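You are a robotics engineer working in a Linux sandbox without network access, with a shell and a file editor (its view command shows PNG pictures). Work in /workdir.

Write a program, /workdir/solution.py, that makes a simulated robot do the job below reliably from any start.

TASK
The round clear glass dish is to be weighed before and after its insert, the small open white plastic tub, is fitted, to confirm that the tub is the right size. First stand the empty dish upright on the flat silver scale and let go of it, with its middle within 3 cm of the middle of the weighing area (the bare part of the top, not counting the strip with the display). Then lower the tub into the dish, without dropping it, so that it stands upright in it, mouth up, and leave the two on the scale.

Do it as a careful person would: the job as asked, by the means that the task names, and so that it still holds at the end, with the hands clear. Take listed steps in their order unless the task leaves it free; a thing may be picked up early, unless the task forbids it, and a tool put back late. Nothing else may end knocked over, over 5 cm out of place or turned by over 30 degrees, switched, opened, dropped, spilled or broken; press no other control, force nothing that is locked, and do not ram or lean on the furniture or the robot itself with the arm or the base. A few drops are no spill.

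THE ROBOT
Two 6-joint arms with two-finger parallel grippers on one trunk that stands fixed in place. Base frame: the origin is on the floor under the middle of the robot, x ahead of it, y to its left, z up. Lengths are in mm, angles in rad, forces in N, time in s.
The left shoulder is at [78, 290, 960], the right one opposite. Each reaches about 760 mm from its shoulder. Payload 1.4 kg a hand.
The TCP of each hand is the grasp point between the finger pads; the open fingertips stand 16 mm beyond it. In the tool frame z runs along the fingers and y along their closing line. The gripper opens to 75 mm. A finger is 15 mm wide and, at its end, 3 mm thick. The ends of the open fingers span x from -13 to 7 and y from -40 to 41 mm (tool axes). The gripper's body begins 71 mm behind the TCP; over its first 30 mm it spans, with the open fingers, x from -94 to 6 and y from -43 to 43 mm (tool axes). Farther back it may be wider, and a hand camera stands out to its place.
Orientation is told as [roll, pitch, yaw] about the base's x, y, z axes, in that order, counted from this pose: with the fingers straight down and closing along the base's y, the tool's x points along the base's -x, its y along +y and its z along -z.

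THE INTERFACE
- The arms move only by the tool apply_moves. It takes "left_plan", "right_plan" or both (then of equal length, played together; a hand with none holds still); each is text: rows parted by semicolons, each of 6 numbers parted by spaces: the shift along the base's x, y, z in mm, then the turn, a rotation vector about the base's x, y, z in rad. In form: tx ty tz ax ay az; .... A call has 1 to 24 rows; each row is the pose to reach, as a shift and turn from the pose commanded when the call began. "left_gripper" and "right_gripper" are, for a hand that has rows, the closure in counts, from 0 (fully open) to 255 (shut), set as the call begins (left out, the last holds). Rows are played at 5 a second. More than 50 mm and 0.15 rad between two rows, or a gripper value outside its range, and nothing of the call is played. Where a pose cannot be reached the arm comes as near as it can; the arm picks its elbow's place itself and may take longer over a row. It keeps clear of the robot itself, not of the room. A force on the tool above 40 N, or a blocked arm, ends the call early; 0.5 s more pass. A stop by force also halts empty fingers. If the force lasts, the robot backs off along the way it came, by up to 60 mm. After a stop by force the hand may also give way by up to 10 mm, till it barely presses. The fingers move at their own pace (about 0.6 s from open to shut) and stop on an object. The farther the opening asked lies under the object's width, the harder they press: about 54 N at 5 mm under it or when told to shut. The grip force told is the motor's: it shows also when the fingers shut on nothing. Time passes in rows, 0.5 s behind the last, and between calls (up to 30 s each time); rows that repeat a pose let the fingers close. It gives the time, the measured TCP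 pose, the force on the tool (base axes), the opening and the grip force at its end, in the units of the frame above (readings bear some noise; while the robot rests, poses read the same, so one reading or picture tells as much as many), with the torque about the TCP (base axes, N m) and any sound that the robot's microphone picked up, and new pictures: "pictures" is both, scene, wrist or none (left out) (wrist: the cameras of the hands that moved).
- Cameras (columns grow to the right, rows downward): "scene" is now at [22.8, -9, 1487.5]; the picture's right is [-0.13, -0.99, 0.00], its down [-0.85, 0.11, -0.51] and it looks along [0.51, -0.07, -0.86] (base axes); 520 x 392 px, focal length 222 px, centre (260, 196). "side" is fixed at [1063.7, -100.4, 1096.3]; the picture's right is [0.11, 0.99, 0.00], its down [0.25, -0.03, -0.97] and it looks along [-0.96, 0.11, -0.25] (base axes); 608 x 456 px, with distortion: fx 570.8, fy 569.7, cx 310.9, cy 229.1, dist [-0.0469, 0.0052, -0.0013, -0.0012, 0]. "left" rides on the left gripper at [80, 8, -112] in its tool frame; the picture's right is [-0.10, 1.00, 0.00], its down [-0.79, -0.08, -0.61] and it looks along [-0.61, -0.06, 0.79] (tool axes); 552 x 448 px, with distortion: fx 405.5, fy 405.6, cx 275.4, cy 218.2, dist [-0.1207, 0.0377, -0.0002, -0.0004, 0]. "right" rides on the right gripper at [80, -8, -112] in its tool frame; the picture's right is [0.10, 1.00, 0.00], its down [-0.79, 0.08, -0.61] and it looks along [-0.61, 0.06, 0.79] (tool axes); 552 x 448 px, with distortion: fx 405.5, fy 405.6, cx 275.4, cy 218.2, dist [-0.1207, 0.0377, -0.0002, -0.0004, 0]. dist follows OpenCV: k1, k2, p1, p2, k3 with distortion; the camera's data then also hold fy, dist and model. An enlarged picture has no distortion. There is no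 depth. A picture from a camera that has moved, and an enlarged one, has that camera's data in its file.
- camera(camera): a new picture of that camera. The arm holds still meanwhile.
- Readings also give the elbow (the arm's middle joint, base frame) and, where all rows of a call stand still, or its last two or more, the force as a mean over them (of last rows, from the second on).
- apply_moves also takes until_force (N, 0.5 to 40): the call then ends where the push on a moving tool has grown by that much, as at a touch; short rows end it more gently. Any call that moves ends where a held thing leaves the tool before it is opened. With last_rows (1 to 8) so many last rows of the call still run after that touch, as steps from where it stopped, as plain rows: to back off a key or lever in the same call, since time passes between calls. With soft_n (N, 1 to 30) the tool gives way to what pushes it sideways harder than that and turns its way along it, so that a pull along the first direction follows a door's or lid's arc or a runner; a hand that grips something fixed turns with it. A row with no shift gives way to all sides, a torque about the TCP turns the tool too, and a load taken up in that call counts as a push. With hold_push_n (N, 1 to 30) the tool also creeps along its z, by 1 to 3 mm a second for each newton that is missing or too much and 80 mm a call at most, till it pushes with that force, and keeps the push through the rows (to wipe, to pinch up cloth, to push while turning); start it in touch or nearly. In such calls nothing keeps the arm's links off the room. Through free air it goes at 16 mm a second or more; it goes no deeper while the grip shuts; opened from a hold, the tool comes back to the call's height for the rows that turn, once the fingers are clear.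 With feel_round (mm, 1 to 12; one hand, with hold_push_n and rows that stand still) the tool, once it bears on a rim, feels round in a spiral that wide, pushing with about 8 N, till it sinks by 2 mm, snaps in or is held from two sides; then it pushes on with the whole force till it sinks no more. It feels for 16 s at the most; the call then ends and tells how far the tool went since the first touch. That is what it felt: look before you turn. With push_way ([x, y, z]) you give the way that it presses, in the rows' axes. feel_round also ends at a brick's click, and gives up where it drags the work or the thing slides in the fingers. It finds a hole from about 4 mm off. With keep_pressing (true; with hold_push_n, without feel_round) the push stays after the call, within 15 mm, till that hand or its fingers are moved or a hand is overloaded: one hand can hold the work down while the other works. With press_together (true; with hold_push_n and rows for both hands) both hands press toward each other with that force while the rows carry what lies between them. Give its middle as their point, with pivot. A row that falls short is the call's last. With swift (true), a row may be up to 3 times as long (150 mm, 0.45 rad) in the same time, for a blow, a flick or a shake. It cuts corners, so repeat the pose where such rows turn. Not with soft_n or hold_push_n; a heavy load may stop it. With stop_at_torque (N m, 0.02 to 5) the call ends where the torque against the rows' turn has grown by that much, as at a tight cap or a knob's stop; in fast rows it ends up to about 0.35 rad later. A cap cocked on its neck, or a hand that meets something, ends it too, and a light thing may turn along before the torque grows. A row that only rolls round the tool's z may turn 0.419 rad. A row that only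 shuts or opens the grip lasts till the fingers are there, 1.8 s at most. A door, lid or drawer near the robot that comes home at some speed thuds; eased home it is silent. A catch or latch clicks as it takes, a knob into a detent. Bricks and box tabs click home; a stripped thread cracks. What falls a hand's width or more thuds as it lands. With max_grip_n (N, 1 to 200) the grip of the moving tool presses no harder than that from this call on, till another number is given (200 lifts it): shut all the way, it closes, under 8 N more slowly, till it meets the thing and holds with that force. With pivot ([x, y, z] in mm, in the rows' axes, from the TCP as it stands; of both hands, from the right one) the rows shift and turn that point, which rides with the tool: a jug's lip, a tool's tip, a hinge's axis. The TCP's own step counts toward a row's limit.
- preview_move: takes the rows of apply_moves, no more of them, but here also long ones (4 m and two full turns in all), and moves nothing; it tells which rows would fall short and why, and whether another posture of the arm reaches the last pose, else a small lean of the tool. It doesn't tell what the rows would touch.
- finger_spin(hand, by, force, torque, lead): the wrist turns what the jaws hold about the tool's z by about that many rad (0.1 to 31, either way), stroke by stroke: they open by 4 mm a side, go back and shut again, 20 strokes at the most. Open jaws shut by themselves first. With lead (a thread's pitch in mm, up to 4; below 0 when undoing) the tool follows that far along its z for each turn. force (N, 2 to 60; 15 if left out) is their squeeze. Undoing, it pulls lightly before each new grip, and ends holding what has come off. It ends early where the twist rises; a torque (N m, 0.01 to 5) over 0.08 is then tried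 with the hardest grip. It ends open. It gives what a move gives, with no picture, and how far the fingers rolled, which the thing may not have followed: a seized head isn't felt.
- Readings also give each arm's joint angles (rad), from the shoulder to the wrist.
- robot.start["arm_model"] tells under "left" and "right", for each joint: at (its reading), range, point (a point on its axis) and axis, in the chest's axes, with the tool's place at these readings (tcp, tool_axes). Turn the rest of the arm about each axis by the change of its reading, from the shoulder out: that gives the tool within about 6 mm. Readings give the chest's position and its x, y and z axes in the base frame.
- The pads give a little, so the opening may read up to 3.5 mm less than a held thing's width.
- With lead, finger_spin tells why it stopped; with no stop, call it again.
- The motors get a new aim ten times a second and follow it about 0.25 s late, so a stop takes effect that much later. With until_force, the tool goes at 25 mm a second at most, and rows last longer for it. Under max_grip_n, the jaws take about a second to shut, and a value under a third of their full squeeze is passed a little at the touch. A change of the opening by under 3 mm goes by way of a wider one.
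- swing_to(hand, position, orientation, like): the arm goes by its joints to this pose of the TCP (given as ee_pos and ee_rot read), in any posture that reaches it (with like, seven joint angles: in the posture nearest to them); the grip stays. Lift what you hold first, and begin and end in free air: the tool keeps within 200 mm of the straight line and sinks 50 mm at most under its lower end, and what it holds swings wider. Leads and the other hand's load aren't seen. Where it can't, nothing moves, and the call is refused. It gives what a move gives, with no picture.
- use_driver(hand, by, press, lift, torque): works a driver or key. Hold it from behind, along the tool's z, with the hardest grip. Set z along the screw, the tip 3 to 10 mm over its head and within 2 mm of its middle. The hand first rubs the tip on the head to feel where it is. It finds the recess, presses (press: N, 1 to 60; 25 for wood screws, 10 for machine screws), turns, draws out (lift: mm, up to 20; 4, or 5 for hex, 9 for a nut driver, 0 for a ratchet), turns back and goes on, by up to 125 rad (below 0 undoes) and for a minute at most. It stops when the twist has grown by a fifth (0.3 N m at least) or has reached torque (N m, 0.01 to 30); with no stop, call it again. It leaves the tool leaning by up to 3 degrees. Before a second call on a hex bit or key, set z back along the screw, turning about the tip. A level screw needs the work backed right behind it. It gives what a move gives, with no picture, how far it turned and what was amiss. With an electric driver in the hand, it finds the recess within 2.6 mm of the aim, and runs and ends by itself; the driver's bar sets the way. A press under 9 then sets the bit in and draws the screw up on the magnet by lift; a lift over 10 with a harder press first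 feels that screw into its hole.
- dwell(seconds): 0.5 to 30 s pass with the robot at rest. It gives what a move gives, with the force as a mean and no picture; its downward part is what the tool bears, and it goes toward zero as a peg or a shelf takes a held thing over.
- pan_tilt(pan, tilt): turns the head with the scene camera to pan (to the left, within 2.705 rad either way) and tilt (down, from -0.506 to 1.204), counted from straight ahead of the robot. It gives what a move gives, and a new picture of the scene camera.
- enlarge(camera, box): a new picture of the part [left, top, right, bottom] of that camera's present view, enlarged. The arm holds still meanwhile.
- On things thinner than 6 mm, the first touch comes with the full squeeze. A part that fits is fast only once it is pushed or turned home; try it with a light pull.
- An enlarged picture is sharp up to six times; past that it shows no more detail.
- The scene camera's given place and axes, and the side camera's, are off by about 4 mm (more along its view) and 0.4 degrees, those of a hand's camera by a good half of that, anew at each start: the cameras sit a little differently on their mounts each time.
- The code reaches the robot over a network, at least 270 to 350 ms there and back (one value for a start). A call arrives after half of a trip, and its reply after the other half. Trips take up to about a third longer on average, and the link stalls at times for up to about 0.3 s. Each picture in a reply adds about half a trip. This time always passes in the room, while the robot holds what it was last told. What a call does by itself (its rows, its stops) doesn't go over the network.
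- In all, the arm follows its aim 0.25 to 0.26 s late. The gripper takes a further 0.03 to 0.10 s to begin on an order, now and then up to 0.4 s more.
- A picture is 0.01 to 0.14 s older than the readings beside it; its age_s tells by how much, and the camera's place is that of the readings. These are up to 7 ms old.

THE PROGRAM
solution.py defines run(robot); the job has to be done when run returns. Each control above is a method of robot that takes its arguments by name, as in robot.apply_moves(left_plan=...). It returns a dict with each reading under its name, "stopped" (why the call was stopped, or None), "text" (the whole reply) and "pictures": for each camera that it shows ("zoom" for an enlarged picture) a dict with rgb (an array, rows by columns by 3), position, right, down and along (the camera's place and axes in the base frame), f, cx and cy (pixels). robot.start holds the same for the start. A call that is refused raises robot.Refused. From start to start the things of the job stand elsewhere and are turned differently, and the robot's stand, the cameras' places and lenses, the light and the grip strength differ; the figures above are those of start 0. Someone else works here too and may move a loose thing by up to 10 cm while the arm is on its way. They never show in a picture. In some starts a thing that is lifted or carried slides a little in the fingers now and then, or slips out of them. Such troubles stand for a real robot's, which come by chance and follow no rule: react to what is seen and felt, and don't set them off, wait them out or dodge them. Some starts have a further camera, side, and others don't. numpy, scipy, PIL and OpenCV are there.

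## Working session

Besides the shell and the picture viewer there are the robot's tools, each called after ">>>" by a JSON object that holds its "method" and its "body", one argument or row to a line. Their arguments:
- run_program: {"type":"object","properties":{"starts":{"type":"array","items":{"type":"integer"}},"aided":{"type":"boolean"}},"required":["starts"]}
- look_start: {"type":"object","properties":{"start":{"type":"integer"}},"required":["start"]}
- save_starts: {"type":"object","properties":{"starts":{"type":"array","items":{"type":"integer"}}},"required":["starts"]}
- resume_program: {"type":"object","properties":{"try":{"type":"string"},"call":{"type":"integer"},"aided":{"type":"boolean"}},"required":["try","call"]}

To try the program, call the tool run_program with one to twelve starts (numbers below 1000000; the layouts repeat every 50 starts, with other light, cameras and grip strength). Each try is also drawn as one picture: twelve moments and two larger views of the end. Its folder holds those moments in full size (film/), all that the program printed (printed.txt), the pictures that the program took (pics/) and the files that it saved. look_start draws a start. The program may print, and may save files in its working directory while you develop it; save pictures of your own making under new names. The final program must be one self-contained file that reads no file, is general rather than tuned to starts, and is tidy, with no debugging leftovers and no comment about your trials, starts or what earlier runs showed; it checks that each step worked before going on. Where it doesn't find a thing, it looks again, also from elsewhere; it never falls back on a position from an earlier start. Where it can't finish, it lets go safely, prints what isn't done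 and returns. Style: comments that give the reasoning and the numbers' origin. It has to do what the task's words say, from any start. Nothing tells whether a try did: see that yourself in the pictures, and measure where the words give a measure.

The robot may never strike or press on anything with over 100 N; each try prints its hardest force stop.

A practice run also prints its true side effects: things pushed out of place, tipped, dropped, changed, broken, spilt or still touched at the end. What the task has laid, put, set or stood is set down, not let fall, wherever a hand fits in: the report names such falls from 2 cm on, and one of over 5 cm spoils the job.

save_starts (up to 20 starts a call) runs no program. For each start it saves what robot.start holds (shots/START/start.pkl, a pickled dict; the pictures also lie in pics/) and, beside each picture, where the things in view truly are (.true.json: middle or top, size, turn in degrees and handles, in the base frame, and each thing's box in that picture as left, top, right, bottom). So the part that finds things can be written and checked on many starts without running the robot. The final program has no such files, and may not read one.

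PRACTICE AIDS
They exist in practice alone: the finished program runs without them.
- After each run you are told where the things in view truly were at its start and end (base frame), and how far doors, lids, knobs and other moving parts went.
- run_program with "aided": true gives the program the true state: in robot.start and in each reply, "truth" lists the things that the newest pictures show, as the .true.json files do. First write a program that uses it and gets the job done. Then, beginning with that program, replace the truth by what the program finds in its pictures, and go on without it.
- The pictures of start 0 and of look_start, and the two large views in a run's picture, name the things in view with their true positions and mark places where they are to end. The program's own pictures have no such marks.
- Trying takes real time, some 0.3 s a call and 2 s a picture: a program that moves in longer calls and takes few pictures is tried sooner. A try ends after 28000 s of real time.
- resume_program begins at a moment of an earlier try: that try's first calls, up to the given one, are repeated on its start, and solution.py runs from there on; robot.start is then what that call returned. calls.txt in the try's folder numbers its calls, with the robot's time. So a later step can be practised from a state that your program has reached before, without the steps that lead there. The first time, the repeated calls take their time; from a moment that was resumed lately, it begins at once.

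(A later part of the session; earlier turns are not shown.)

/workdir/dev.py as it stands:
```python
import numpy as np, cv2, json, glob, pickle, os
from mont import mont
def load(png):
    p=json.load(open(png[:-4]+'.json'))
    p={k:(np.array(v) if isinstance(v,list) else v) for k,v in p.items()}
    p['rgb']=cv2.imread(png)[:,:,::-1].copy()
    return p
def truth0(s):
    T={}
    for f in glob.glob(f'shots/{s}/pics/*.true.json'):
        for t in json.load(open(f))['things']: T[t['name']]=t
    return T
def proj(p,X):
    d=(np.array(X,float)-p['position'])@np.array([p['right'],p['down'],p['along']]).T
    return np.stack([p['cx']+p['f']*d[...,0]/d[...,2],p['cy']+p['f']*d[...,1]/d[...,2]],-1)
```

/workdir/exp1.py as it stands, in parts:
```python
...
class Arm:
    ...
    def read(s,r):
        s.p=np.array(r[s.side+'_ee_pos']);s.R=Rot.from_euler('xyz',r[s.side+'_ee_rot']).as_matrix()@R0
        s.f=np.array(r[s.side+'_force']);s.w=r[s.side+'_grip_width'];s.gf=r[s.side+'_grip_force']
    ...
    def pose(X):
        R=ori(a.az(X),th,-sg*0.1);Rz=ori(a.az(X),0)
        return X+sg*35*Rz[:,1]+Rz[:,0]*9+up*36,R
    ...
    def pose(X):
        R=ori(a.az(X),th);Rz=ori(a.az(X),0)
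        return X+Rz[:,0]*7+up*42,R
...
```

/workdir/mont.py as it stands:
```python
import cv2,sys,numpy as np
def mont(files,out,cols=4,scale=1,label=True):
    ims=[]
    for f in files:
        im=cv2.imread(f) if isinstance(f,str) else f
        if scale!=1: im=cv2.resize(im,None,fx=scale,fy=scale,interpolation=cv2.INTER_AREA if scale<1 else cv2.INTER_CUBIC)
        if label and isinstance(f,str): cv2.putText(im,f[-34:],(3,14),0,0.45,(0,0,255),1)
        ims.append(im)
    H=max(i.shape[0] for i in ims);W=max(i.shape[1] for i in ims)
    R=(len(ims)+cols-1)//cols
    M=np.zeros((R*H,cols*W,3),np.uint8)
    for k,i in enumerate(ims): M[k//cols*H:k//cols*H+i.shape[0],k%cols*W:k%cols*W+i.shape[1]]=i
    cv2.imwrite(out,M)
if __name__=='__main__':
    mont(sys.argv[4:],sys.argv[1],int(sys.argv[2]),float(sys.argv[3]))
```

View /workdir/v/a.png

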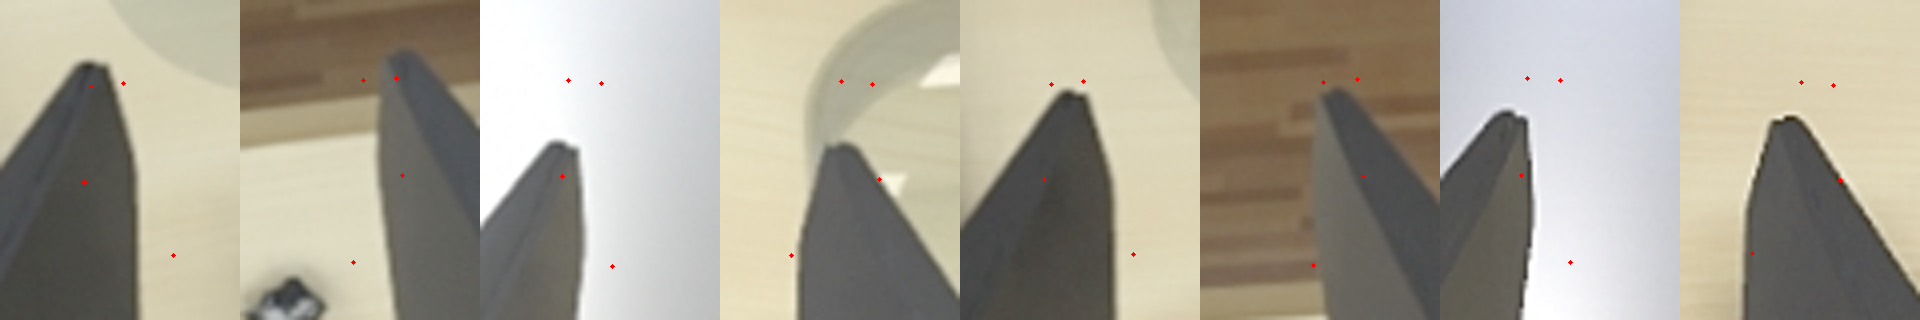

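View /workdir/v/b.png

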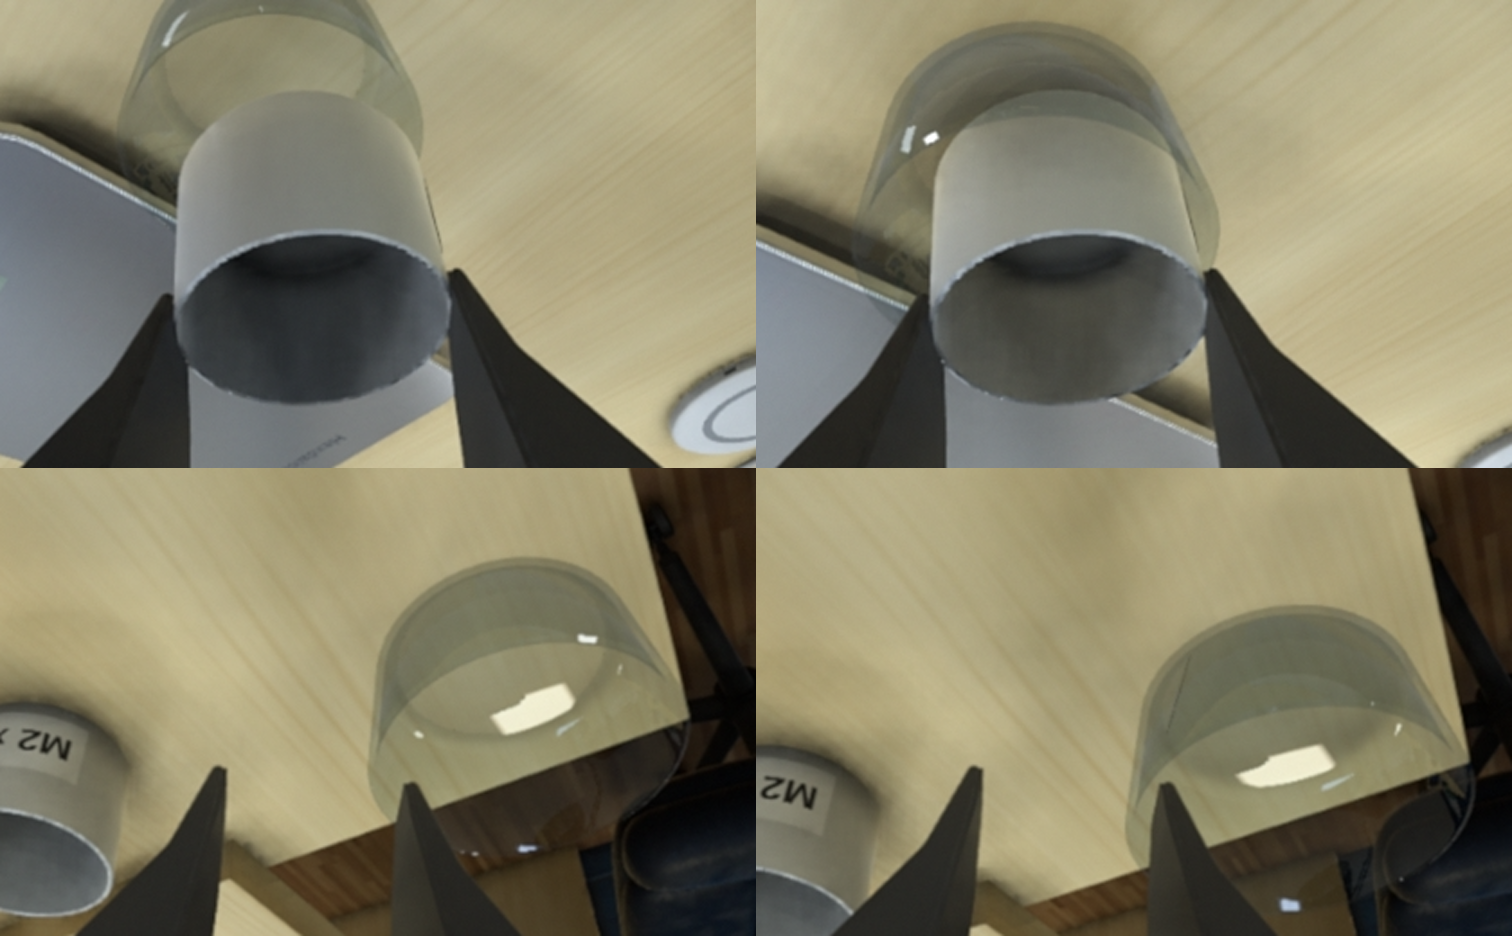

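```bash
cd /workdir; cat > vis.py <<'E'
import cv2
import numpy as np
from scipy.spatial.transform import Rotation

UP = np.array([0.0, 0.0, 1.0])
FINGERS_DOWN = np.diag([-1.0, 1.0, -1.0])    # tool axes at roll = pitch = yaw = 0


def turn(vector):
    return Rotation.from_rotvec(vector).as_matrix()


def turn_vector(matrix):
    return Rotation.from_matrix(matrix).as_rotvec()


def length(vector):
    return float(np.linalg.norm(vector))


def levelling(axis):
    """The smallest turn that makes `axis` point up."""
    about = np.cross(axis, UP)
    return turn(about / max(length(about), 1e-9) * np.arctan2(length(about), axis[2]))


class Pose:
    """A place p and axes R; a * b is b, given in a's frame, in the outer frame."""

    def __init__(self, p, R=None):
        self.p = np.array(p, float)
        self.R = np.eye(3) if R is None else np.array(R, float)

    def __mul__(self, other):
        return Pose(self.at(other.p), self.R @ other.R)

    def at(self, points):
        return np.asarray(points, float) @ self.R.T + self.p

    def inverse(self):
        return Pose(-self.p @ self.R, self.R.T)

    def shifted(self, shift):
        return Pose(self.p + shift, self.R)

    def lean(self):
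        return float(np.degrees(np.arccos(np.clip(self.R[2, 2], -1, 1))))


# ---------------------------------------------------------------- shapes
# An outline is an array with one row for each edge point: its place (3), the
# edge's direction (3), the way out of the thing (3) and the kind of edge (1).

ANY, LIGHTER_OUTSIDE, YELLOWER_OUTSIDE = 0, 1, 2


def arc(radius, height, start, end, kind=ANY, middle=(0, 0), spacing=3.0):
    count = max(3, int(radius * (end - start) / spacing))
    angle = start + (end - start) * (np.arange(count) + 0.5) / count
    c, s, zero = np.cos(angle), np.sin(angle), np.zeros(count)
    return np.column_stack([middle[0] + radius * c, middle[1] + radius * s, zero + height,
                            -s, c, zero, c, s, zero, zero + kind])


def line(start, end, outward, kind=ANY, spacing=3.0):
    start, span = np.array(start, float), np.subtract(end, start)
    count = max(2, int(length(span) / spacing))
    points = start + np.outer((np.arange(count) + 0.5) / count, span)
    return np.hstack([points, np.tile(np.r_[span / length(span), outward, kind], (count, 1))])


class Vessel:
    """A round open vessel. Its origin is the middle of its foot, z its axis."""

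    def __init__(self, name, foot, rim, height, wall, clear):
        self.name, self.foot, self.rim, self.height = name, foot, rim, height
        self.wall, self.clear = wall, clear
        self.middle = UP * height / 2

    def outline(self, eye):
        facing = np.arctan2(eye[1], eye[0])
        taper = (self.rim - self.foot) / self.height
        # Half the angle over which the outer wall faces the eye.
        half = np.arccos(np.clip((self.foot + taper * eye[2]) / max(length(eye[:2]), 1), -1, 1))
        near, far = (facing - half, facing + half), (facing + half, facing + 2 * np.pi - half)
        mouth = self.rim - self.wall
        if self.clear:
            parts = [arc(self.rim, self.height - 0.5, *far), arc(mouth, self.height, *near)]
        elif eye[2] > self.height:
            parts = [arc(self.rim, self.height, *far),
                     arc(mouth, self.height, 0, 2 * np.pi, LIGHTER_OUTSIDE)]
        else:
            parts = [arc(self.rim, self.height, *near)]
        if eye[2] < 0:
            parts.append(arc(self.foot, 0, *far))
        if half > 0.2:
            parts.append(arc(self.foot, 0.5, *near))
            for angle in near:
                out = np.array([np.cos(angle), np.sin(angle), 0])
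                parts.append(line(out * self.foot, out * self.rim + UP * self.height, out, spacing=2))
        return np.vstack(parts)

    def hull(self):
        return np.vstack([arc(self.foot, 0, 0, 2 * np.pi), arc(self.rim, self.height, 0, 2 * np.pi)])[:, :3]


class Scale:
    """Origin: the middle of the top; x points from the display to the far end."""
    name, height, middle = "scale", 18.0, np.zeros(3)
    half_length, half_width, corner = 110.0, 85.0, 20.0
    pan = np.array([18.0, 0.0, 0.0])          # middle of the bare part of the top
    display = np.array([-86.0, 0.0, 0.0])     # 60 x 24 mm
    button = (-86.0, -55.0)                   # 18 mm across, 3 mm high

    def outline(self, eye):
        a, b, r = self.half_length, self.half_width, self.corner
        z = -2.0                              # the rounded edge is widest a little under the top
        parts = [arc(9, 2, 0, 2 * np.pi, LIGHTER_OUTSIDE, self.button)]
        for s in (-1, 1):
            parts += [line((s * a, r - b, z), (s * a, b - r, z), (s, 0, 0), YELLOWER_OUTSIDE, 5),
                      line((r - a, s * b, z), (a - r, s * b, z), (0, s, 0), YELLOWER_OUTSIDE, 5),
                      line(self.display + (s * 12, -29, 0), self.display + (s * 12, 29, 0), (s, 0, 0)),
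                      line(self.display + (-11, s * 30, 0), self.display + (11, s * 30, 0), (0, s, 0))]
        for k, (sx, sy) in enumerate([(1, 1), (-1, 1), (-1, -1), (1, -1)]):
            parts.append(arc(r, z, k * np.pi / 2, (k + 1) * np.pi / 2, YELLOWER_OUTSIDE,
                             (sx * (a - r), sy * (b - r)), 6))
        return np.vstack(parts)


class Fingers:
    """The fingers' ends in the tool frame, as the hand's own camera sees them."""
    middle = np.zeros(3)
    G = [0.18, -9.0, 1.0, 3.0]

    def __init__(self, opening):
        self.gap = opening / 2

    def outline(self, eye):
        g, parts, G = self.gap, [], self.G
        for s in (-1, 1):
            parts += [line((7, s * (g + G[3] + 2 * G[0]), 14), (7, s * (g + G[3] + 26 * G[0]), -10), (0, s, 0), spacing=1.5),
                      line((7, s * (g + 0.5), 16), (7, s * (g + 2.5), 16), UP, spacing=0.4),
                      line((6, s * g, 16), (-7, s * g, 16), (0, -s, 0), spacing=1.5),
                      line((G[1] - 3 * G[2], s * g, 13), (G[1] - 18 * G[2], s * g, -2), (0, -s, 0), spacing=2)]
        return np.vstack(parts)

    def hulls(self):
        """Convex pieces that cover the fingers and the gripper's body."""
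        g, pieces = self.gap, []
        levels = [(16, -11, 3), (-20, -47, 10), (-71, -94, 32)]    # z, back edge's x, thickness
        for s in (-1, 1):
            for pair in zip(levels, levels[1:]):
                pieces.append([(x, s * y, z) for z, back, thick in pair
                               for x in (7, back) for y in (g, g + thick)])
        pieces.append([(x, y, z) for x in (7, -94) for y in (-70, 0, 70) for z in (-68, -100)])
        return [np.array(piece, float) for piece in pieces]


DISH = Vessel("dish", foot=33.5, rim=37.5, height=38.0, wall=2.0, clear=True)
TUB = Vessel("tub", foot=27.0, rim=27.0, height=40.0, wall=1.3, clear=False)
SCALE = Scale()


# ---------------------------------------------------------------- seeing

def sample(image, uv):
    """Bilinear values of an image at pixel places of shape (a, b, 2)."""
    uv = uv.astype(np.float32)
    return cv2.remap(image, uv[..., 0], uv[..., 1], cv2.INTER_LINEAR, borderMode=cv2.BORDER_CONSTANT)


class View:
    """A picture, where its camera was, and the fitting of shapes to its edges."""
    FAINT = 0.012    # colour change per pixel that counts as half an edge; wood grain stays below it

    def __init__(self, picture, camera=None):
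        self.camera = camera or Pose(picture["position"], np.column_stack(
            [picture["right"], picture["down"], picture["along"]]))
        self.focal = np.array([picture["f"], picture.get("fy", picture["f"])])
        self.centre = np.array([picture["cx"], picture["cy"]]) - 0.5
        self.dist = picture.get("dist", np.zeros(5))
        self.rgb = picture["rgb"]
        # Logarithms make contrasts independent of exposure and colour cast.
        r, g, b = cv2.split(np.log(self.rgb.astype(np.float32) + 25))
        self.colour = cv2.merge([(r + g + b) / 3, (r + g) / 2 - b, 2 * (r - g)])    # light, yellow, red
        self.slopes = self.gradients(self.colour, 1.0)
        self.open = np.zeros(self.rgb.shape[:2], np.uint8)    # 1 where nothing is known to be in the way
        self.open[3:-3, 3:-3] = 1

    @staticmethod
    def gradients(colour, blur):
        smooth = cv2.GaussianBlur(colour, (0, 0), blur)
        return [cv2.Scharr(smooth, cv2.CV_32F, *way, scale=1 / 32) for way in ((1, 0), (0, 1))]

    def project(self, points):
        local = (np.asarray(points, float) - self.camera.p) @ self.camera.R
        xy = np.clip(local[..., :2] / np.maximum(local[..., 2:], 5.0), -3, 3)
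        r2 = np.minimum((xy ** 2).sum(-1, keepdims=True), 1.5)    # the lens model holds only so far out
        return xy * (1 + self.dist[0] * r2 + self.dist[1] * r2 ** 2) * self.focal + self.centre

    def ray(self, uv):
        """Directions through pixels of an undistorted picture."""
        xy = (np.asarray(uv, float) - self.centre) / self.focal
        return np.concatenate([xy, np.ones_like(xy[..., :1])], -1) @ self.camera.R.T

    def pixels_per_mm(self, point):
        return self.focal[0] / length(point - self.camera.p)

    def region(self, points):
        mask = np.zeros_like(self.open)
        cv2.fillConvexPoly(mask, cv2.convexHull(self.project(points).round().astype(np.int32)), 1)
        return mask

    def without(self, hulls, margin=4):
        """The same view, blind to what these convex bodies cover."""
        view = copy.copy(self)
        covered = np.any([self.region(hull) for hull in hulls], 0).astype(np.uint8)
        view.open = self.open & (1 - cv2.dilate(covered, np.ones((2 * margin + 1,) * 2, np.uint8)))
        return view

    def edges(self, shape, pose):
        """A shape's edge points in space, in the picture, their outward normals there, their kinds."""
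        outline = shape.outline(pose.inverse().at(self.camera.p))
        points = pose.at(outline[:, :3])
        uv = self.project(points)
        along = self.project(points + 0.2 * outline[:, 3:6] @ pose.R.T) - uv
        out = self.project(points + 0.2 * outline[:, 6:9] @ pose.R.T) - uv
        normals = along[:, ::-1] * (1, -1) / np.maximum(np.linalg.norm(along, axis=1), 1e-9)[:, None]
        normals *= np.where((normals * out).sum(1) < 0, -1, 1)[:, None]
        return points, uv, normals, outline[:, 9]

    def search(self, shape, axes, places, keep=4):
        """The few places, 12 mm apart or more, where most of the outline lies on edges of its direction."""
        zoom = min(1.0, 1.0 / self.pixels_per_mm(places.mean(0)))    # about a pixel to the millimetre
        gx, gy = self.gradients(cv2.resize(self.colour, None, fx=zoom, fy=zoom, interpolation=cv2.INTER_AREA), 0.7)
        hidden = cv2.resize(self.open, gx.shape[1::-1], interpolation=cv2.INTER_NEAREST) == 0
        hidden[[0, -1]] = hidden[:, [0, -1]] = True
        bins = 12
        strength = [np.linalg.norm(gx * np.cos(a) + gy * np.sin(a), axis=2).astype(np.float32)
                    for a in np.arange(bins) * np.pi / bins]
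        maps = []
        for k in range(bins):
            edge = np.maximum(strength[k] - 1.5 * strength[k - bins // 2], 0)
            edge = cv2.GaussianBlur(cv2.dilate(edge ** 2 / (edge ** 2 + self.FAINT ** 2), None), (0, 0), 0.8)
            maps.append(np.where(hidden, 0.3, edge))    # what can't be seen speaks neither for nor against
        maps = np.array(maps)
        scores = np.zeros(len(places))
        # The outline hardly changes within 30 mm, so places in one cell share it.
        cells = np.unique((places // 30).astype(int), axis=0, return_inverse=True)[1].ravel()
        for cell in range(cells.max() + 1):
            members = np.flatnonzero(cells == cell)
            middle = places[members].mean(0)
            points, _, normals, _ = (part[::2] for part in self.edges(shape, Pose(middle, axes)))
            way = np.round(np.arctan2(normals[:, 1], normals[:, 0]) * bins / np.pi).astype(int) % bins
            uv = ((self.project(points + (places[members] - middle)[:, None]) + 0.5) * zoom).astype(int)
            scores[members] = maps[way, uv[..., 1].clip(0, maps.shape[1] - 1),
                                   uv[..., 0].clip(0, maps.shape[2] - 1)].mean(1)
        best = []
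        while len(best) < keep and scores.max() > 0:
            best.append(places[scores.argmax()])
            scores[np.linalg.norm(places - best[-1], axis=1) < 12] = 0
        return [Pose(place, axes) for place in best]

    def profiles(self, uv, normals, kinds, offsets):
        """Edge strength at offsets along each normal, averaged over a few pixels along the edge."""
        spots = uv[:, None] + offsets[None, :, None] * normals[:, None]
        along = normals[:, None, ::-1] * (1, -1)
        gx, gy = (np.mean([sample(slope, spots + k * along) for k in (-2, 0, 2)], 0) for slope in self.slopes)
        nx, ny = normals[:, 0, None, None], normals[:, 1, None, None]
        across, sideways = gx * nx + gy * ny, gx * ny - gy * nx
        strength = np.select([kinds[:, None] == LIGHTER_OUTSIDE, kinds[:, None] == YELLOWER_OUTSIDE],
                             [across[..., 0] - abs(sideways[..., 0]), across[..., 1] - abs(sideways[..., 1])],
                             np.linalg.norm(across, axis=2) - np.linalg.norm(sideways, axis=2))
        return np.maximum(strength, 0) * sample(self.open, spots)

    def fit(self, shape, pose, shift_sd, turn_sd, reach=3.0):
        """Draws the outline onto the edges within about `reach` mm.

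        shift_sd (mm) and turn_sd (degrees) tell, by base axis, how far off `pose` may be.
        Gives the pose, the share of the visible outline that lies on edges, and the visible share.
        """
        pivot = pose.at(shape.middle)
        freedom = np.r_[np.broadcast_to(shift_sd, 3), np.radians(np.broadcast_to(turn_sd, 3))] + 1e-6
        change, fitted = np.zeros(6), pose
        for window in np.geomspace(max(reach * self.pixels_per_mm(pivot), 2), 1.0, 10):
            points, uv, normals, kinds = self.edges(shape, fitted)
            offsets = np.linspace(-2.5, 2.5, 31) * max(window, 1.5)
            strength = self.profiles(uv, normals, kinds, offsets)
            # Each point goes for the strongest crest near it, placed by a parabola.
            left, mid, right = strength[:, :-2], strength[:, 1:-1], strength[:, 2:]
            near = np.exp(-0.5 * (offsets[1:-1] / window) ** 2)
            crest = ((mid >= left) & (mid > right)) * mid
            pick = np.arange(len(uv)), (crest / (crest + 6 * self.FAINT) * near).argmax(1)
            bend = np.minimum(left[pick] - 2 * mid[pick] + right[pick], -1e-9)
            miss = offsets[1:-1][pick[1]] + np.clip((left[pick] - right[pick]) / (2 * bend), -1, 1) * (offsets[1] - offsets[0])
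            weight = crest[pick] ** 2 / (crest[pick] ** 2 + self.FAINT ** 2) / (1 + (miss / window) ** 2) ** 2
            arms = points - fitted.at(shape.middle)
            moves = [np.tile(axis, (len(uv), 1)) for axis in np.eye(3)] + [np.cross(axis, arms) for axis in np.eye(3)]
            slope = np.column_stack([((self.project(points + 1e-3 * move) - uv) * normals).sum(1) * 1e3 for move in moves])
            weighted = slope.T * weight
            change += np.linalg.solve(weighted @ slope + np.diag(freedom ** -2.0), weighted @ miss - change / freedom ** 2)
            axes = turn(change[3:]) @ pose.R
            fitted = Pose(pivot + change[:3] - axes @ shape.middle, axes)
        _, uv, normals, kinds = self.edges(shape, fitted)
        seen = sample(self.open, uv[None])[0] > 0
        strength = self.profiles(uv, normals, kinds, np.linspace(-1, 1, 5)).max(1)[seen]
        support = (strength ** 2 / (strength ** 2 + (self.FAINT / 2) ** 2)).sum() / max(seen.sum(), 1)
        return Sighting(fitted, support, seen.mean())
E
sed -i 's/^import cv2$/import copy\nfrom collections import namedtuple\n\nimport cv2/; s/^def sample(image, uv):/Sighting = namedtuple("Sighting", "pose support seen")\n\n\ndef sample(image, uv):/' vis.py
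cat >> dev.py <<'E'
def draw(v,items,im=None,z=1):
    if im is None: im=cv2.resize(v.rgb[:,:,::-1],None,fx=z,fy=z,interpolation=cv2.INTER_CUBIC).copy()
    for (sh,po),c in zip(items,[(0,0,255),(0,255,0),(255,0,0),(255,0,255)]*3):
        for q in v.edges(sh,po)[1]: cv2.circle(im,tuple(int(x) for x in np.round(((q+.5)*z-.5)*8)),8,c,-1,cv2.LINE_AA,3)
    return im
def grid(c,h,step):
    ax=[np.arange(-a,a+1e-6,step) if a else np.zeros(1) for a in np.broadcast_to(h,3)]
    return np.stack(np.meshgrid(*ax),-1).reshape(-1,3)+c
np.set_printoptions(precision=1,suppress=True,linewidth=200)
E
cat > t3.py <<'E'
from dev import *
from vis import *
import time
ims=[];M=[]
for s in range(20):
  d=pickle.load(open(f'shots/{s}/start.pkl','rb'));T=truth0(s)
  for side in ('right',):
    p=d['pictures'][side];tool=Pose(d[side+'_ee_pos'],Rotation.from_euler('xyz',d[side+'_ee_rot']).as_matrix()@FINGERS_DOWN)
    t0=time.time()
    v=View(p);mount=tool.inverse()*v.camera
    v.camera=mount;F=Fingers(75)
    f=v.fit(F,v.search(F,np.eye(3),grid(0,8,1),1)[0],5,0,1.5)
    im=draw(v,[(F,f.pose)])
    mount=f.pose.inverse()*mount;v.camera=tool*mount
    v=v.without([tool.at(h) for h in F.hulls()])
    S=Pose(np.array(T['parts scale']['centre'])+[0,0,9])
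    r=max((v.fit(SCALE,c,30,5,8) for c in v.search(SCALE,S.R,grid(S.p,[48,48,24],3),3)),key=lambda r:r.support)
    true=S*r.pose.inverse()*tool
    print(s,side,f.pose.p,'%.2f'%f.support,'| %.2f %.2f'%r[1:],true.p-tool.p,np.degrees(turn_vector(true.R@tool.R.T)),'%.1f'%(time.time()-t0))
    im=draw(v,[(SCALE,r.pose)],im);im[cv2.Canny(v.open*255,50,100)>0]=(0,255,0);ims.append(im[:330])
mont(ims[:6],'v/a.png',3)
E
python3 t3.py
```

```text
0 right [-4.3 -1.3 -4. ] 0.87 | 0.99 0.90 [2.6 2.6 1.3] [-1.3 -1.7  2.5] 0.4
1 right [-1.8 -2.2 -1.8] 0.94 | 0.99 1.00 [ 2.3 -1.7  3.3] [-1.1  2.1 -1.2] 0.3
2 right [ 0.3  0.8 -2.5] 0.97 | 0.99 0.88 [ 2.4 -4.2  0.4] [-1.6  0.5 -0.1] 0.3
3 right [-3.9  0.5 -1.1] 0.97 | 0.99 0.89 [ 5.8 -7.8  1.8] [-3.1  1.5  3.2] 0.3
4 right [-2.8 -2.7 -1.9] 0.94 | 0.99 0.91 [ 5.  -7.   2.3] [-2.3  2.6 -3.9] 0.3
5 right [-1.  -2.4 -0.7] 0.95 | 0.99 0.91 [ 0.8 -0.7  2.3] [1.3 1.4 1.1] 0.3
6 right [-4.5 -0.4 -0.3] 0.90 | 0.99 0.88 [2.1 3.3 3.2] [ 0.3 -2.6  1.9] 0.3
7 right [-1.5  0.4  0. ] 0.96 | 0.99 0.86 [0.3 2.3 2.3] [ 0.2 -1.   0.6] 0.3
8 right [-2.5 -0.1 -1. ] 0.94 | 0.99 1.00 [ 3.5 -3.5  3. ] [-2.4  0.4 -2.6] 0.4
9 right [-3.7  0.5 -2.4] 0.95 | 0.99 0.89 [ 0.6 -4.   2.3] [0.8 2.9 0. ] 0.3
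10 right [-1.4  2.6 -2. ] 0.96 | 0.99 0.98 [ 2.9 -3.   2.3] [-2.2  1.  -4.5] 0.3
11 right [-2.5 -0.7 -1.1] 0.95 | 0.99 0.89 [0.9 3.1 4.2] [ 1.3 -1.7 -0. ] 0.4
12 right [-3.2  3.   0.7] 0.93 | 0.99 0.87 [-4.5 10.5  1.3] [ 2.4 -2.3 -0.1] 0.4
13 right [-4.   1.1 -2.2] 0.97 | 0.99 0.86 [ 3.5 -9.   0.8] [-2.1  3.5 -1. ] 0.3
14 right [ 1.  -1.  -2.2] 0.94 | 0.99 1.00 [1.3 2.2 2.1] [-0.9 -1.1 -0.8] 0.3
15 right [ 0.4 -1.1 -0.5] 0.97 | 0.99 1.00 [1.6 1.9 2.6] [-1.4 -1.6 -4.3] 0.3
16 right [-1.8  0.1 -3. ] 0.95 | 0.98 0.80 [-2.  10.2  1.6] [ 0.7 -2.8 -0.5] 0.3
17 right [-3.7 -0.1 -0.2] 0.96 | 0.99 0.87 [0.2 0.9 0.9] [ 0.   0.  -0.2] 0.3
18 right [-0.5 -0.2 -1.5] 0.97 | 0.99 0.93 [ 3.5 -2.4  2.8] [-2.5 -0.1 -2.2] 0.3
19 right [ 0.2  0.7 -1.8] 0.97 | 0.98 1.00 [ 3.2 -6.7  1.2] [-1.7  2.4  3.2] 0.3
```

View /workdir/v/a.png

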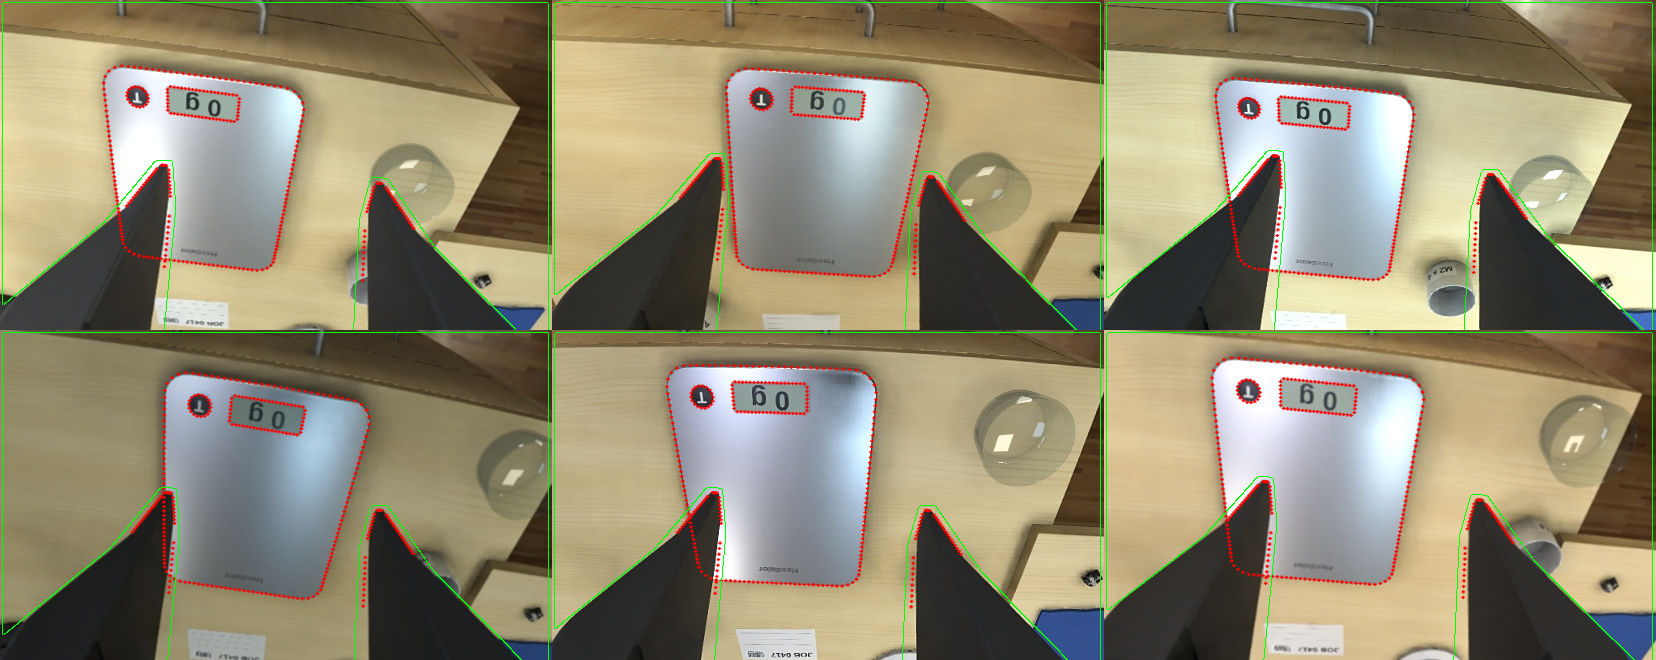

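```bash
cd /workdir; cat > t4.py <<'E'
from dev import *
from vis import *
R=[];V=[]
for s in range(20):
  d=pickle.load(open(f'shots/{s}/start.pkl','rb'))
  for side in ('right','left'):
    p=d['pictures'][side];tool=Pose(d[side+'_ee_pos'],Rotation.from_euler('xyz',d[side+'_ee_rot']).as_matrix()@FINGERS_DOWN)
    v=View(p);mount=tool.inverse()*v.camera
    v.camera=mount;F=Fingers(75)
    f=v.fit(F,v.search(F,np.eye(3),grid(0,8,1),1)[0],5,0,1.5)
    R.append(np.r_[f.pose.p,mount.p*[1,1 if side=='left' else -1,1],(mount.p-f.pose.p)*[1,1 if side=='left' else -1,1]]);v.slopes=v.colour=None;V.append(v)
R=np.array(R);print(R.mean(0),R.std(0));m=R.mean(0)[:3]
k=8
X,Z=np.meshgrid(np.arange(15,-65,-1/k),np.arange(-50,25,1/k))
acc=0;acc2=0
for v,r in zip(V,R):
    v.camera=v.camera.shifted(m-r[:3])
    s=-np.sign(v.camera.p[1])
    acc=acc+sample(v.rgb,v.project(np.stack([X,X*0+37.5*s,Z],-1)))/len(V)
    acc2=acc2+sample(v.rgb,v.project(np.stack([X*0+5.5,s*(37.5-X),Z],-1)))/len(V)
ims=[]
for a in(acc,acc2):
    im=(255*(a[:,:,::-1]/255)**.6).astype(np.uint8).copy()
    for x in range(10,-65,-10): cv2.line(im,((15-x)*k,0),((15-x)*k,999),(0,0,255),1);cv2.putText(im,str(x),((15-x)*k,590),0,.4,(0,0,255))
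    for z in range(-50,25,10): cv2.line(im,(0,(z+50)*k),(999,(z+50)*k),(0,0,255),1);cv2.putText(im,str(z),(0,(z+50)*k),0,.4,(0,0,255))
    ims.append(im)
mont(ims,'v/a.png',2)
E
python3 t4.py
```

```text
[  -1.3    0.2   -1.4   79.5    7.8 -112.1   80.8    7.5 -110.6] [2.5 1.4 2.  0.7 0.7 0.4 2.3 1.4 2. ]
```

View /workdir/v/a.png

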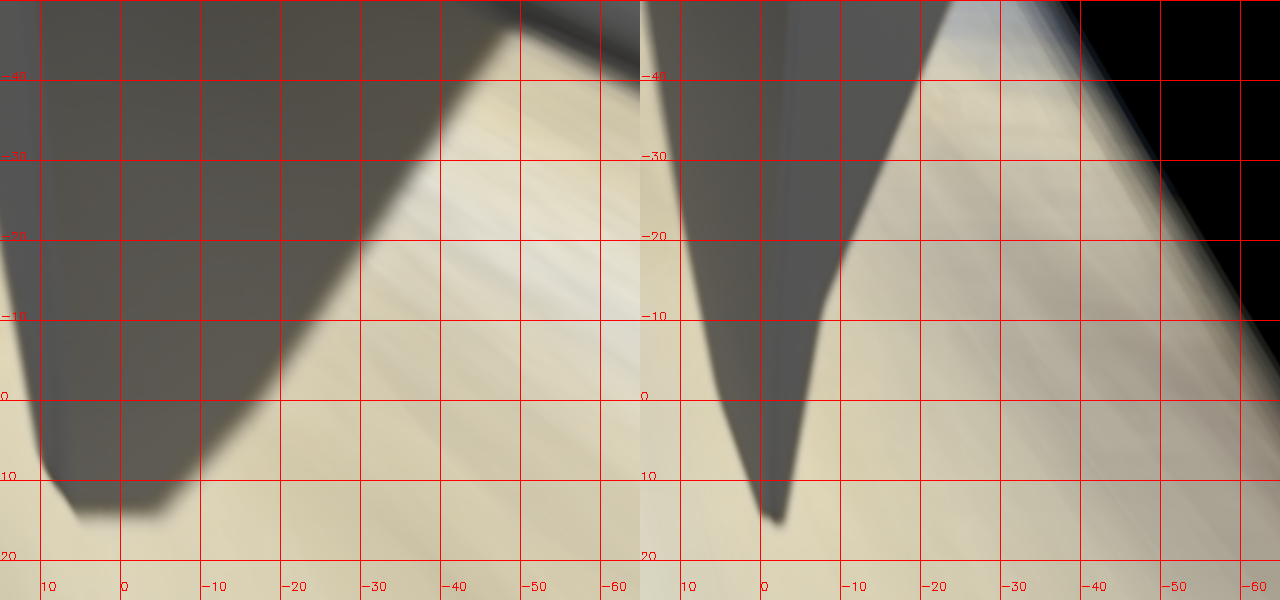

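```bash
cd /workdir; python3 - <<'E'
import re
s=open('vis.py').read()
a=s.index('class Fingers:');b=s.index('DISH = Vessel')
s=s[:a]+'''class Fingers:
    """The fingers' ends in the tool frame, measured in the hand cameras' pictures."""
    middle = np.zeros(3)

    def __init__(self, opening):
        self.gap = opening / 2

    def outline(self, eye):
        g, parts = self.gap, []
        for s in (-1, 1):
            out, inward = (0, s, 0), (0, -s, 0)
            parts += [line((5.4, s * (g + 3.4), 13), (5.4, s * (g + 7.5), -10), out, spacing=1.5),
                      line((5.4, s * (g + 0.5), 15), (5.4, s * (g + 2.5), 15), UP, spacing=0.4),
                      line((4, s * g, 15), (-5, s * g, 15), inward, spacing=1.5),
                      line((-7, s * g, 14), (-17.5, s * g, 1.5), inward, spacing=2)]
        return np.vstack(parts)

    def hulls(self):
        """Convex pieces that cover the fingers and the gripper's body."""
        g, pieces = self.gap, []
        levels = [(15, -7, 3), (-12, -29, 8), (-71, -80, 34)]    # z, back edge's x, thickness
        for s in (-1, 1):
            for pair in zip(levels, levels[1:]):
                pieces.append([(x, s * y, z) for z, back, thick in pair
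                               for x in (6, back) for y in (g, g + thick)])
        pieces.append([(x, y, z) for x in (6, -94) for y in (-70, 0, 70) for z in (-68, -100)])
        return [np.array(piece, float) for piece in pieces]


'''+s[b:]
open('vis.py','w').write(s)
E
cat > kin.py <<'E'
from vis import *
class Chain:
    """An arm's kinematics, from the model in robot.start."""

    def __init__(self, model, chest):
        used = [k for k, axis in enumerate(model["axis"]) if any(axis)]
        self.used = used
        self.rest = np.array(model["at"])[used]
        self.limits = np.array(model["range"])[used]
        self.points = chest.at(np.array(model["point"])[used])
        self.axes = np.array(model["axis"])[used] @ chest.R.T
        self.tool = chest * Pose(model["tcp"], Rotation.from_matrix(np.transpose(model["tool_axes"])).as_matrix())

    def forward(self, angles):
        """The tool's pose and its Jacobian (shift over turn)."""
        link, points, axes = Pose(np.zeros(3)), [], []
        for point, axis, R in zip(self.points, self.axes, turn(self.axes * (angles - self.rest)[:, None])):
            points.append(link.at(point))
            axes.append(link.R @ axis)
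            link = link * Pose(point - R @ point, R)
        tool = link * self.tool
        return tool, np.vstack([np.cross(axes, tool.p - points).T, np.transpose(axes)])

    def solve(self, pose):
        """Joint angles for a pose, or None where it is out of reach."""
        angles = self.rest.copy()
        scale = np.repeat([1 / 300, 1], 3)    # a radian counts as much as 300 mm
        for _ in range(40):
            tool, jacobian = self.forward(angles)
            miss = np.r_[pose.p - tool.p, turn_vector(pose.R @ tool.R.T)] * scale
            if length(miss) < 2e-4:
                return angles
            J = jacobian * scale[:, None]
            step = J.T @ np.linalg.solve(J @ J.T + 1e-3 * np.eye(6), miss)
            angles = np.clip(angles + step / max(1, length(step) / 0.4), *self.limits.T)
        return None
E
cat > t5.py <<'E'
from dev import *
from kin import *
for s in (0,3,7):
  d=pickle.load(open(f'shots/{s}/start.pkl','rb'));L=pickle.load(open(f'runs/003_start{s}/log.pkl','rb'))
  C={k:Chain(d['arm_model'][k],Pose([0,0,960])) for k in('left','right')};prev={k:C[k].rest for k in C}
  for tag,r in L[4:]:
    if 'cmd' not in r: continue
    k=tag.split(':')[1];c=C[k];q=np.array(r[k+'_joint angles'])[c.used];qc=c.solve(Pose(*r['cmd']))
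    if qc is not None and (s==0 or (s==7 and tag[0]=='t')): print(s,tag.ljust(14),((qc-q)*1000).round().astype(int),((q-prev[k])*1000).round().astype(int),c.forward(q)[0].p-r[k+'_ee_pos'],r['time_s'])
    prev[k]=q
E
python3 t5.py
```

```text
0 d_high:right   [  3  17 -14   6  -3 -10] [ -11  455 -412 -386 -133 -829] [ 0.1 -0.1  0.2] 9.9
0 d_mid:right    [ -2  24  -7  -5  -5 -11] [   5   17  150 -171    2    1] [-0.   0.4 -0.1] 11.3
0 d_low:right    [  0  13   7 -10  -5  -8] [  -2   49   61 -108    0   -3] [ 0.  -0.1 -0.4] 12.7
0 d_at:right     [ 0 15  2 -7 -5 -8] [   0   51   56 -106    0    0] [ 0.1 -0.2  0.1] 14.7
0 d_shut:right   [ 0 12 -1 -1 -2 -1] [ 0  3  3 -6 -3 -7] [0.6 0.  0.7] 18.5
0 d_lift:right   [  0 -11 -14   9  -2  -1] [  0 -36 -47 109   0   0] [ 0.1 -0.2  0.7] 20.6
0 d_over:right   [ -1 -14  22 -21  -3  -5] [-427 -286  459 -173   -6  -16] [-0.3  0.3 -0.5] 23.1
0 d_down:right   [  1  10  12 -13  -2  -2] [ -2  12  37 -72  -1  -3] [ 0.2  0.1 -0.2] 25.3
0 d_down2:right  [-1 12  5 -7 -2 -3] [  2  12  16 -29   0   1] [-0.1  0.2  0.1] 27.1
0 d_open:right   [-1 12  5 -7 -3 -3] [0 0 0 0 1 0] [ 0.1 -0.1  0.1] 29.1
0 d_up:right     [ -1 -11 -12   9  -3  -2] [  0 -65 -61 150   0  -1] [-0.   0.2  0. ] 31.1
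0 d_up2:right    [ -3 -11 -12  10  -3  -3] [   2  -73 -161  234    0    1] [-0.3  0.3 -0.5] 32.7
0 park:right     [ 7 -2 -2  9  4  9] [-468 -534  265  586  131  -45] [0.5 0.1 0.1] 35.3
0 t_high:left    [  4  25 -35  18   2  -7] [ -68  533 -424 -468    4 -488] [0.5 0.3 0.1] 39.1
0 t_mid:left     [-1 23 -9 -4  4 -5] [   5   23  136 -162   -2   -2] [-0.3 -0.2 -0.4] 40.5
0 t_low:left     [ -1  29 -10  -3   2  -5] [   0   31   80 -115    2    0] [0.2 0.1 0.5] 41.9
0 t_at:left      [  0  19   7 -15   2  -2] [ -1  61  37 -94   0  -3] [-0.4 -0.1  0. ] 43.9
0 t_shut:left    [-1 17  2 -6  0  2] [ 1  2  5 -9  2 -4] [0.4 0.6 0.3] 47.9
0 t_lift:left    [  0 -12 -17   7   2   3] [  -1  -63 -127  225   -2   -1] [-0.3 -0.3 -0.3] 50.5
0 t_over:left    [ 9 -3 -6 -3  7  3] [ 282 -340  534 -204   -5    0] [0.3 0.1 0.2] 52.9
0 t_down0:left   [ 3 14 -3  2  5  3] [  6  21  47 -94   2   0] [-0.1 -0.2  0.3] 55.5
0 t_down:left    [  3  10  11 -13   4   2] [  0  44  23 -61   1   1] [-0.1 -0.3 -0.3] 57.7
0 t_down2:left   [ 3 10  6 -7  4  2] [  0  10  12 -23   0   0] [ 0.2 -0.3  0.6] 59.4
0 t_open:left    [ 0  8  1  0 -2  2] [ 3  2  5 -7  6  0] [ 0.5 -0.2  0.2] 61.5
0 t_up:left      [  2 -14 -11   4   0   3] [ -2 -59 -71 160  -2  -1] [ 0.2  0.6 -0.4] 63.6
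0 t_up2:left     [  2 -14 -10   7   2   5] [   0  -67 -173  236   -2   -2] [ 0.2  0.4 -0.1] 65.2
0 park:left      [ -7  -2 -14   5   2 -10] [-839 -492  262  580    0 -107] [-0.4 -0.4 -0.1] 68.0
7 t_mid:left     [  6  15 -63  11   4  -5] [   0  -73  409 -276    0   -2] [ 0.2 -0.6  0.2] 39.6
7 t_low:left     [  6  12 -52  13   4  -5] [   0    4  127 -141    0    0] [-0.2 -0.1 -0.2] 41.0
7 t_at:left      [  5  38 -64  21   2  -7] [   1    3   96 -120    2    2] [-0.   0.5  0.1] 43.1
7 t_shut:left    [  5  38 -66  25   4  -3] [ 0  0  2 -4 -2 -4] [ 0.2 -0.1  0.1] 46.9
7 t_lift:left    [   5   43 -102   46    4   -3] [   0  -31 -212  253    0    0] [ 0.3 -0.1  0.3] 49.6
7 t_over:left    [  9   5 -14  -9   4  -2] [  25 -777 1261 -480    0   -1] [-0.1  0.1  0.2] 52.1
7 t_down0:left   [  8  28 -16 -12   4   0] [  1  23  54 -94   0  -2] [-0.  -0.   0.1] 54.7
7 t_down:left    [  6  29 -16 -13   2  -2] [  2  47  38 -85   2   2] [-0.3  0.2 -0.2] 56.8
7 t_down2:left   [  6  30 -14 -14   2  -2] [  0  10   5 -18   0   0] [ 0.8 -0.   0.6] 58.4
7 t_open:left    [  6  30 -27   0   2  -2] [  0   0  13 -14   0   0] [-0.3  0.1  0.2] 60.5
7 t_up:left      [  6   9 -32   5   2  -2] [  0 -75 -81 178   0   0] [ 0.1 -0.1  0.3] 62.5
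7 t_up2:left     [  6  10 -32   1   2   0] [   0  -83 -171  257    0   -2] [-0.2  0.5 -0.5] 64.0
```

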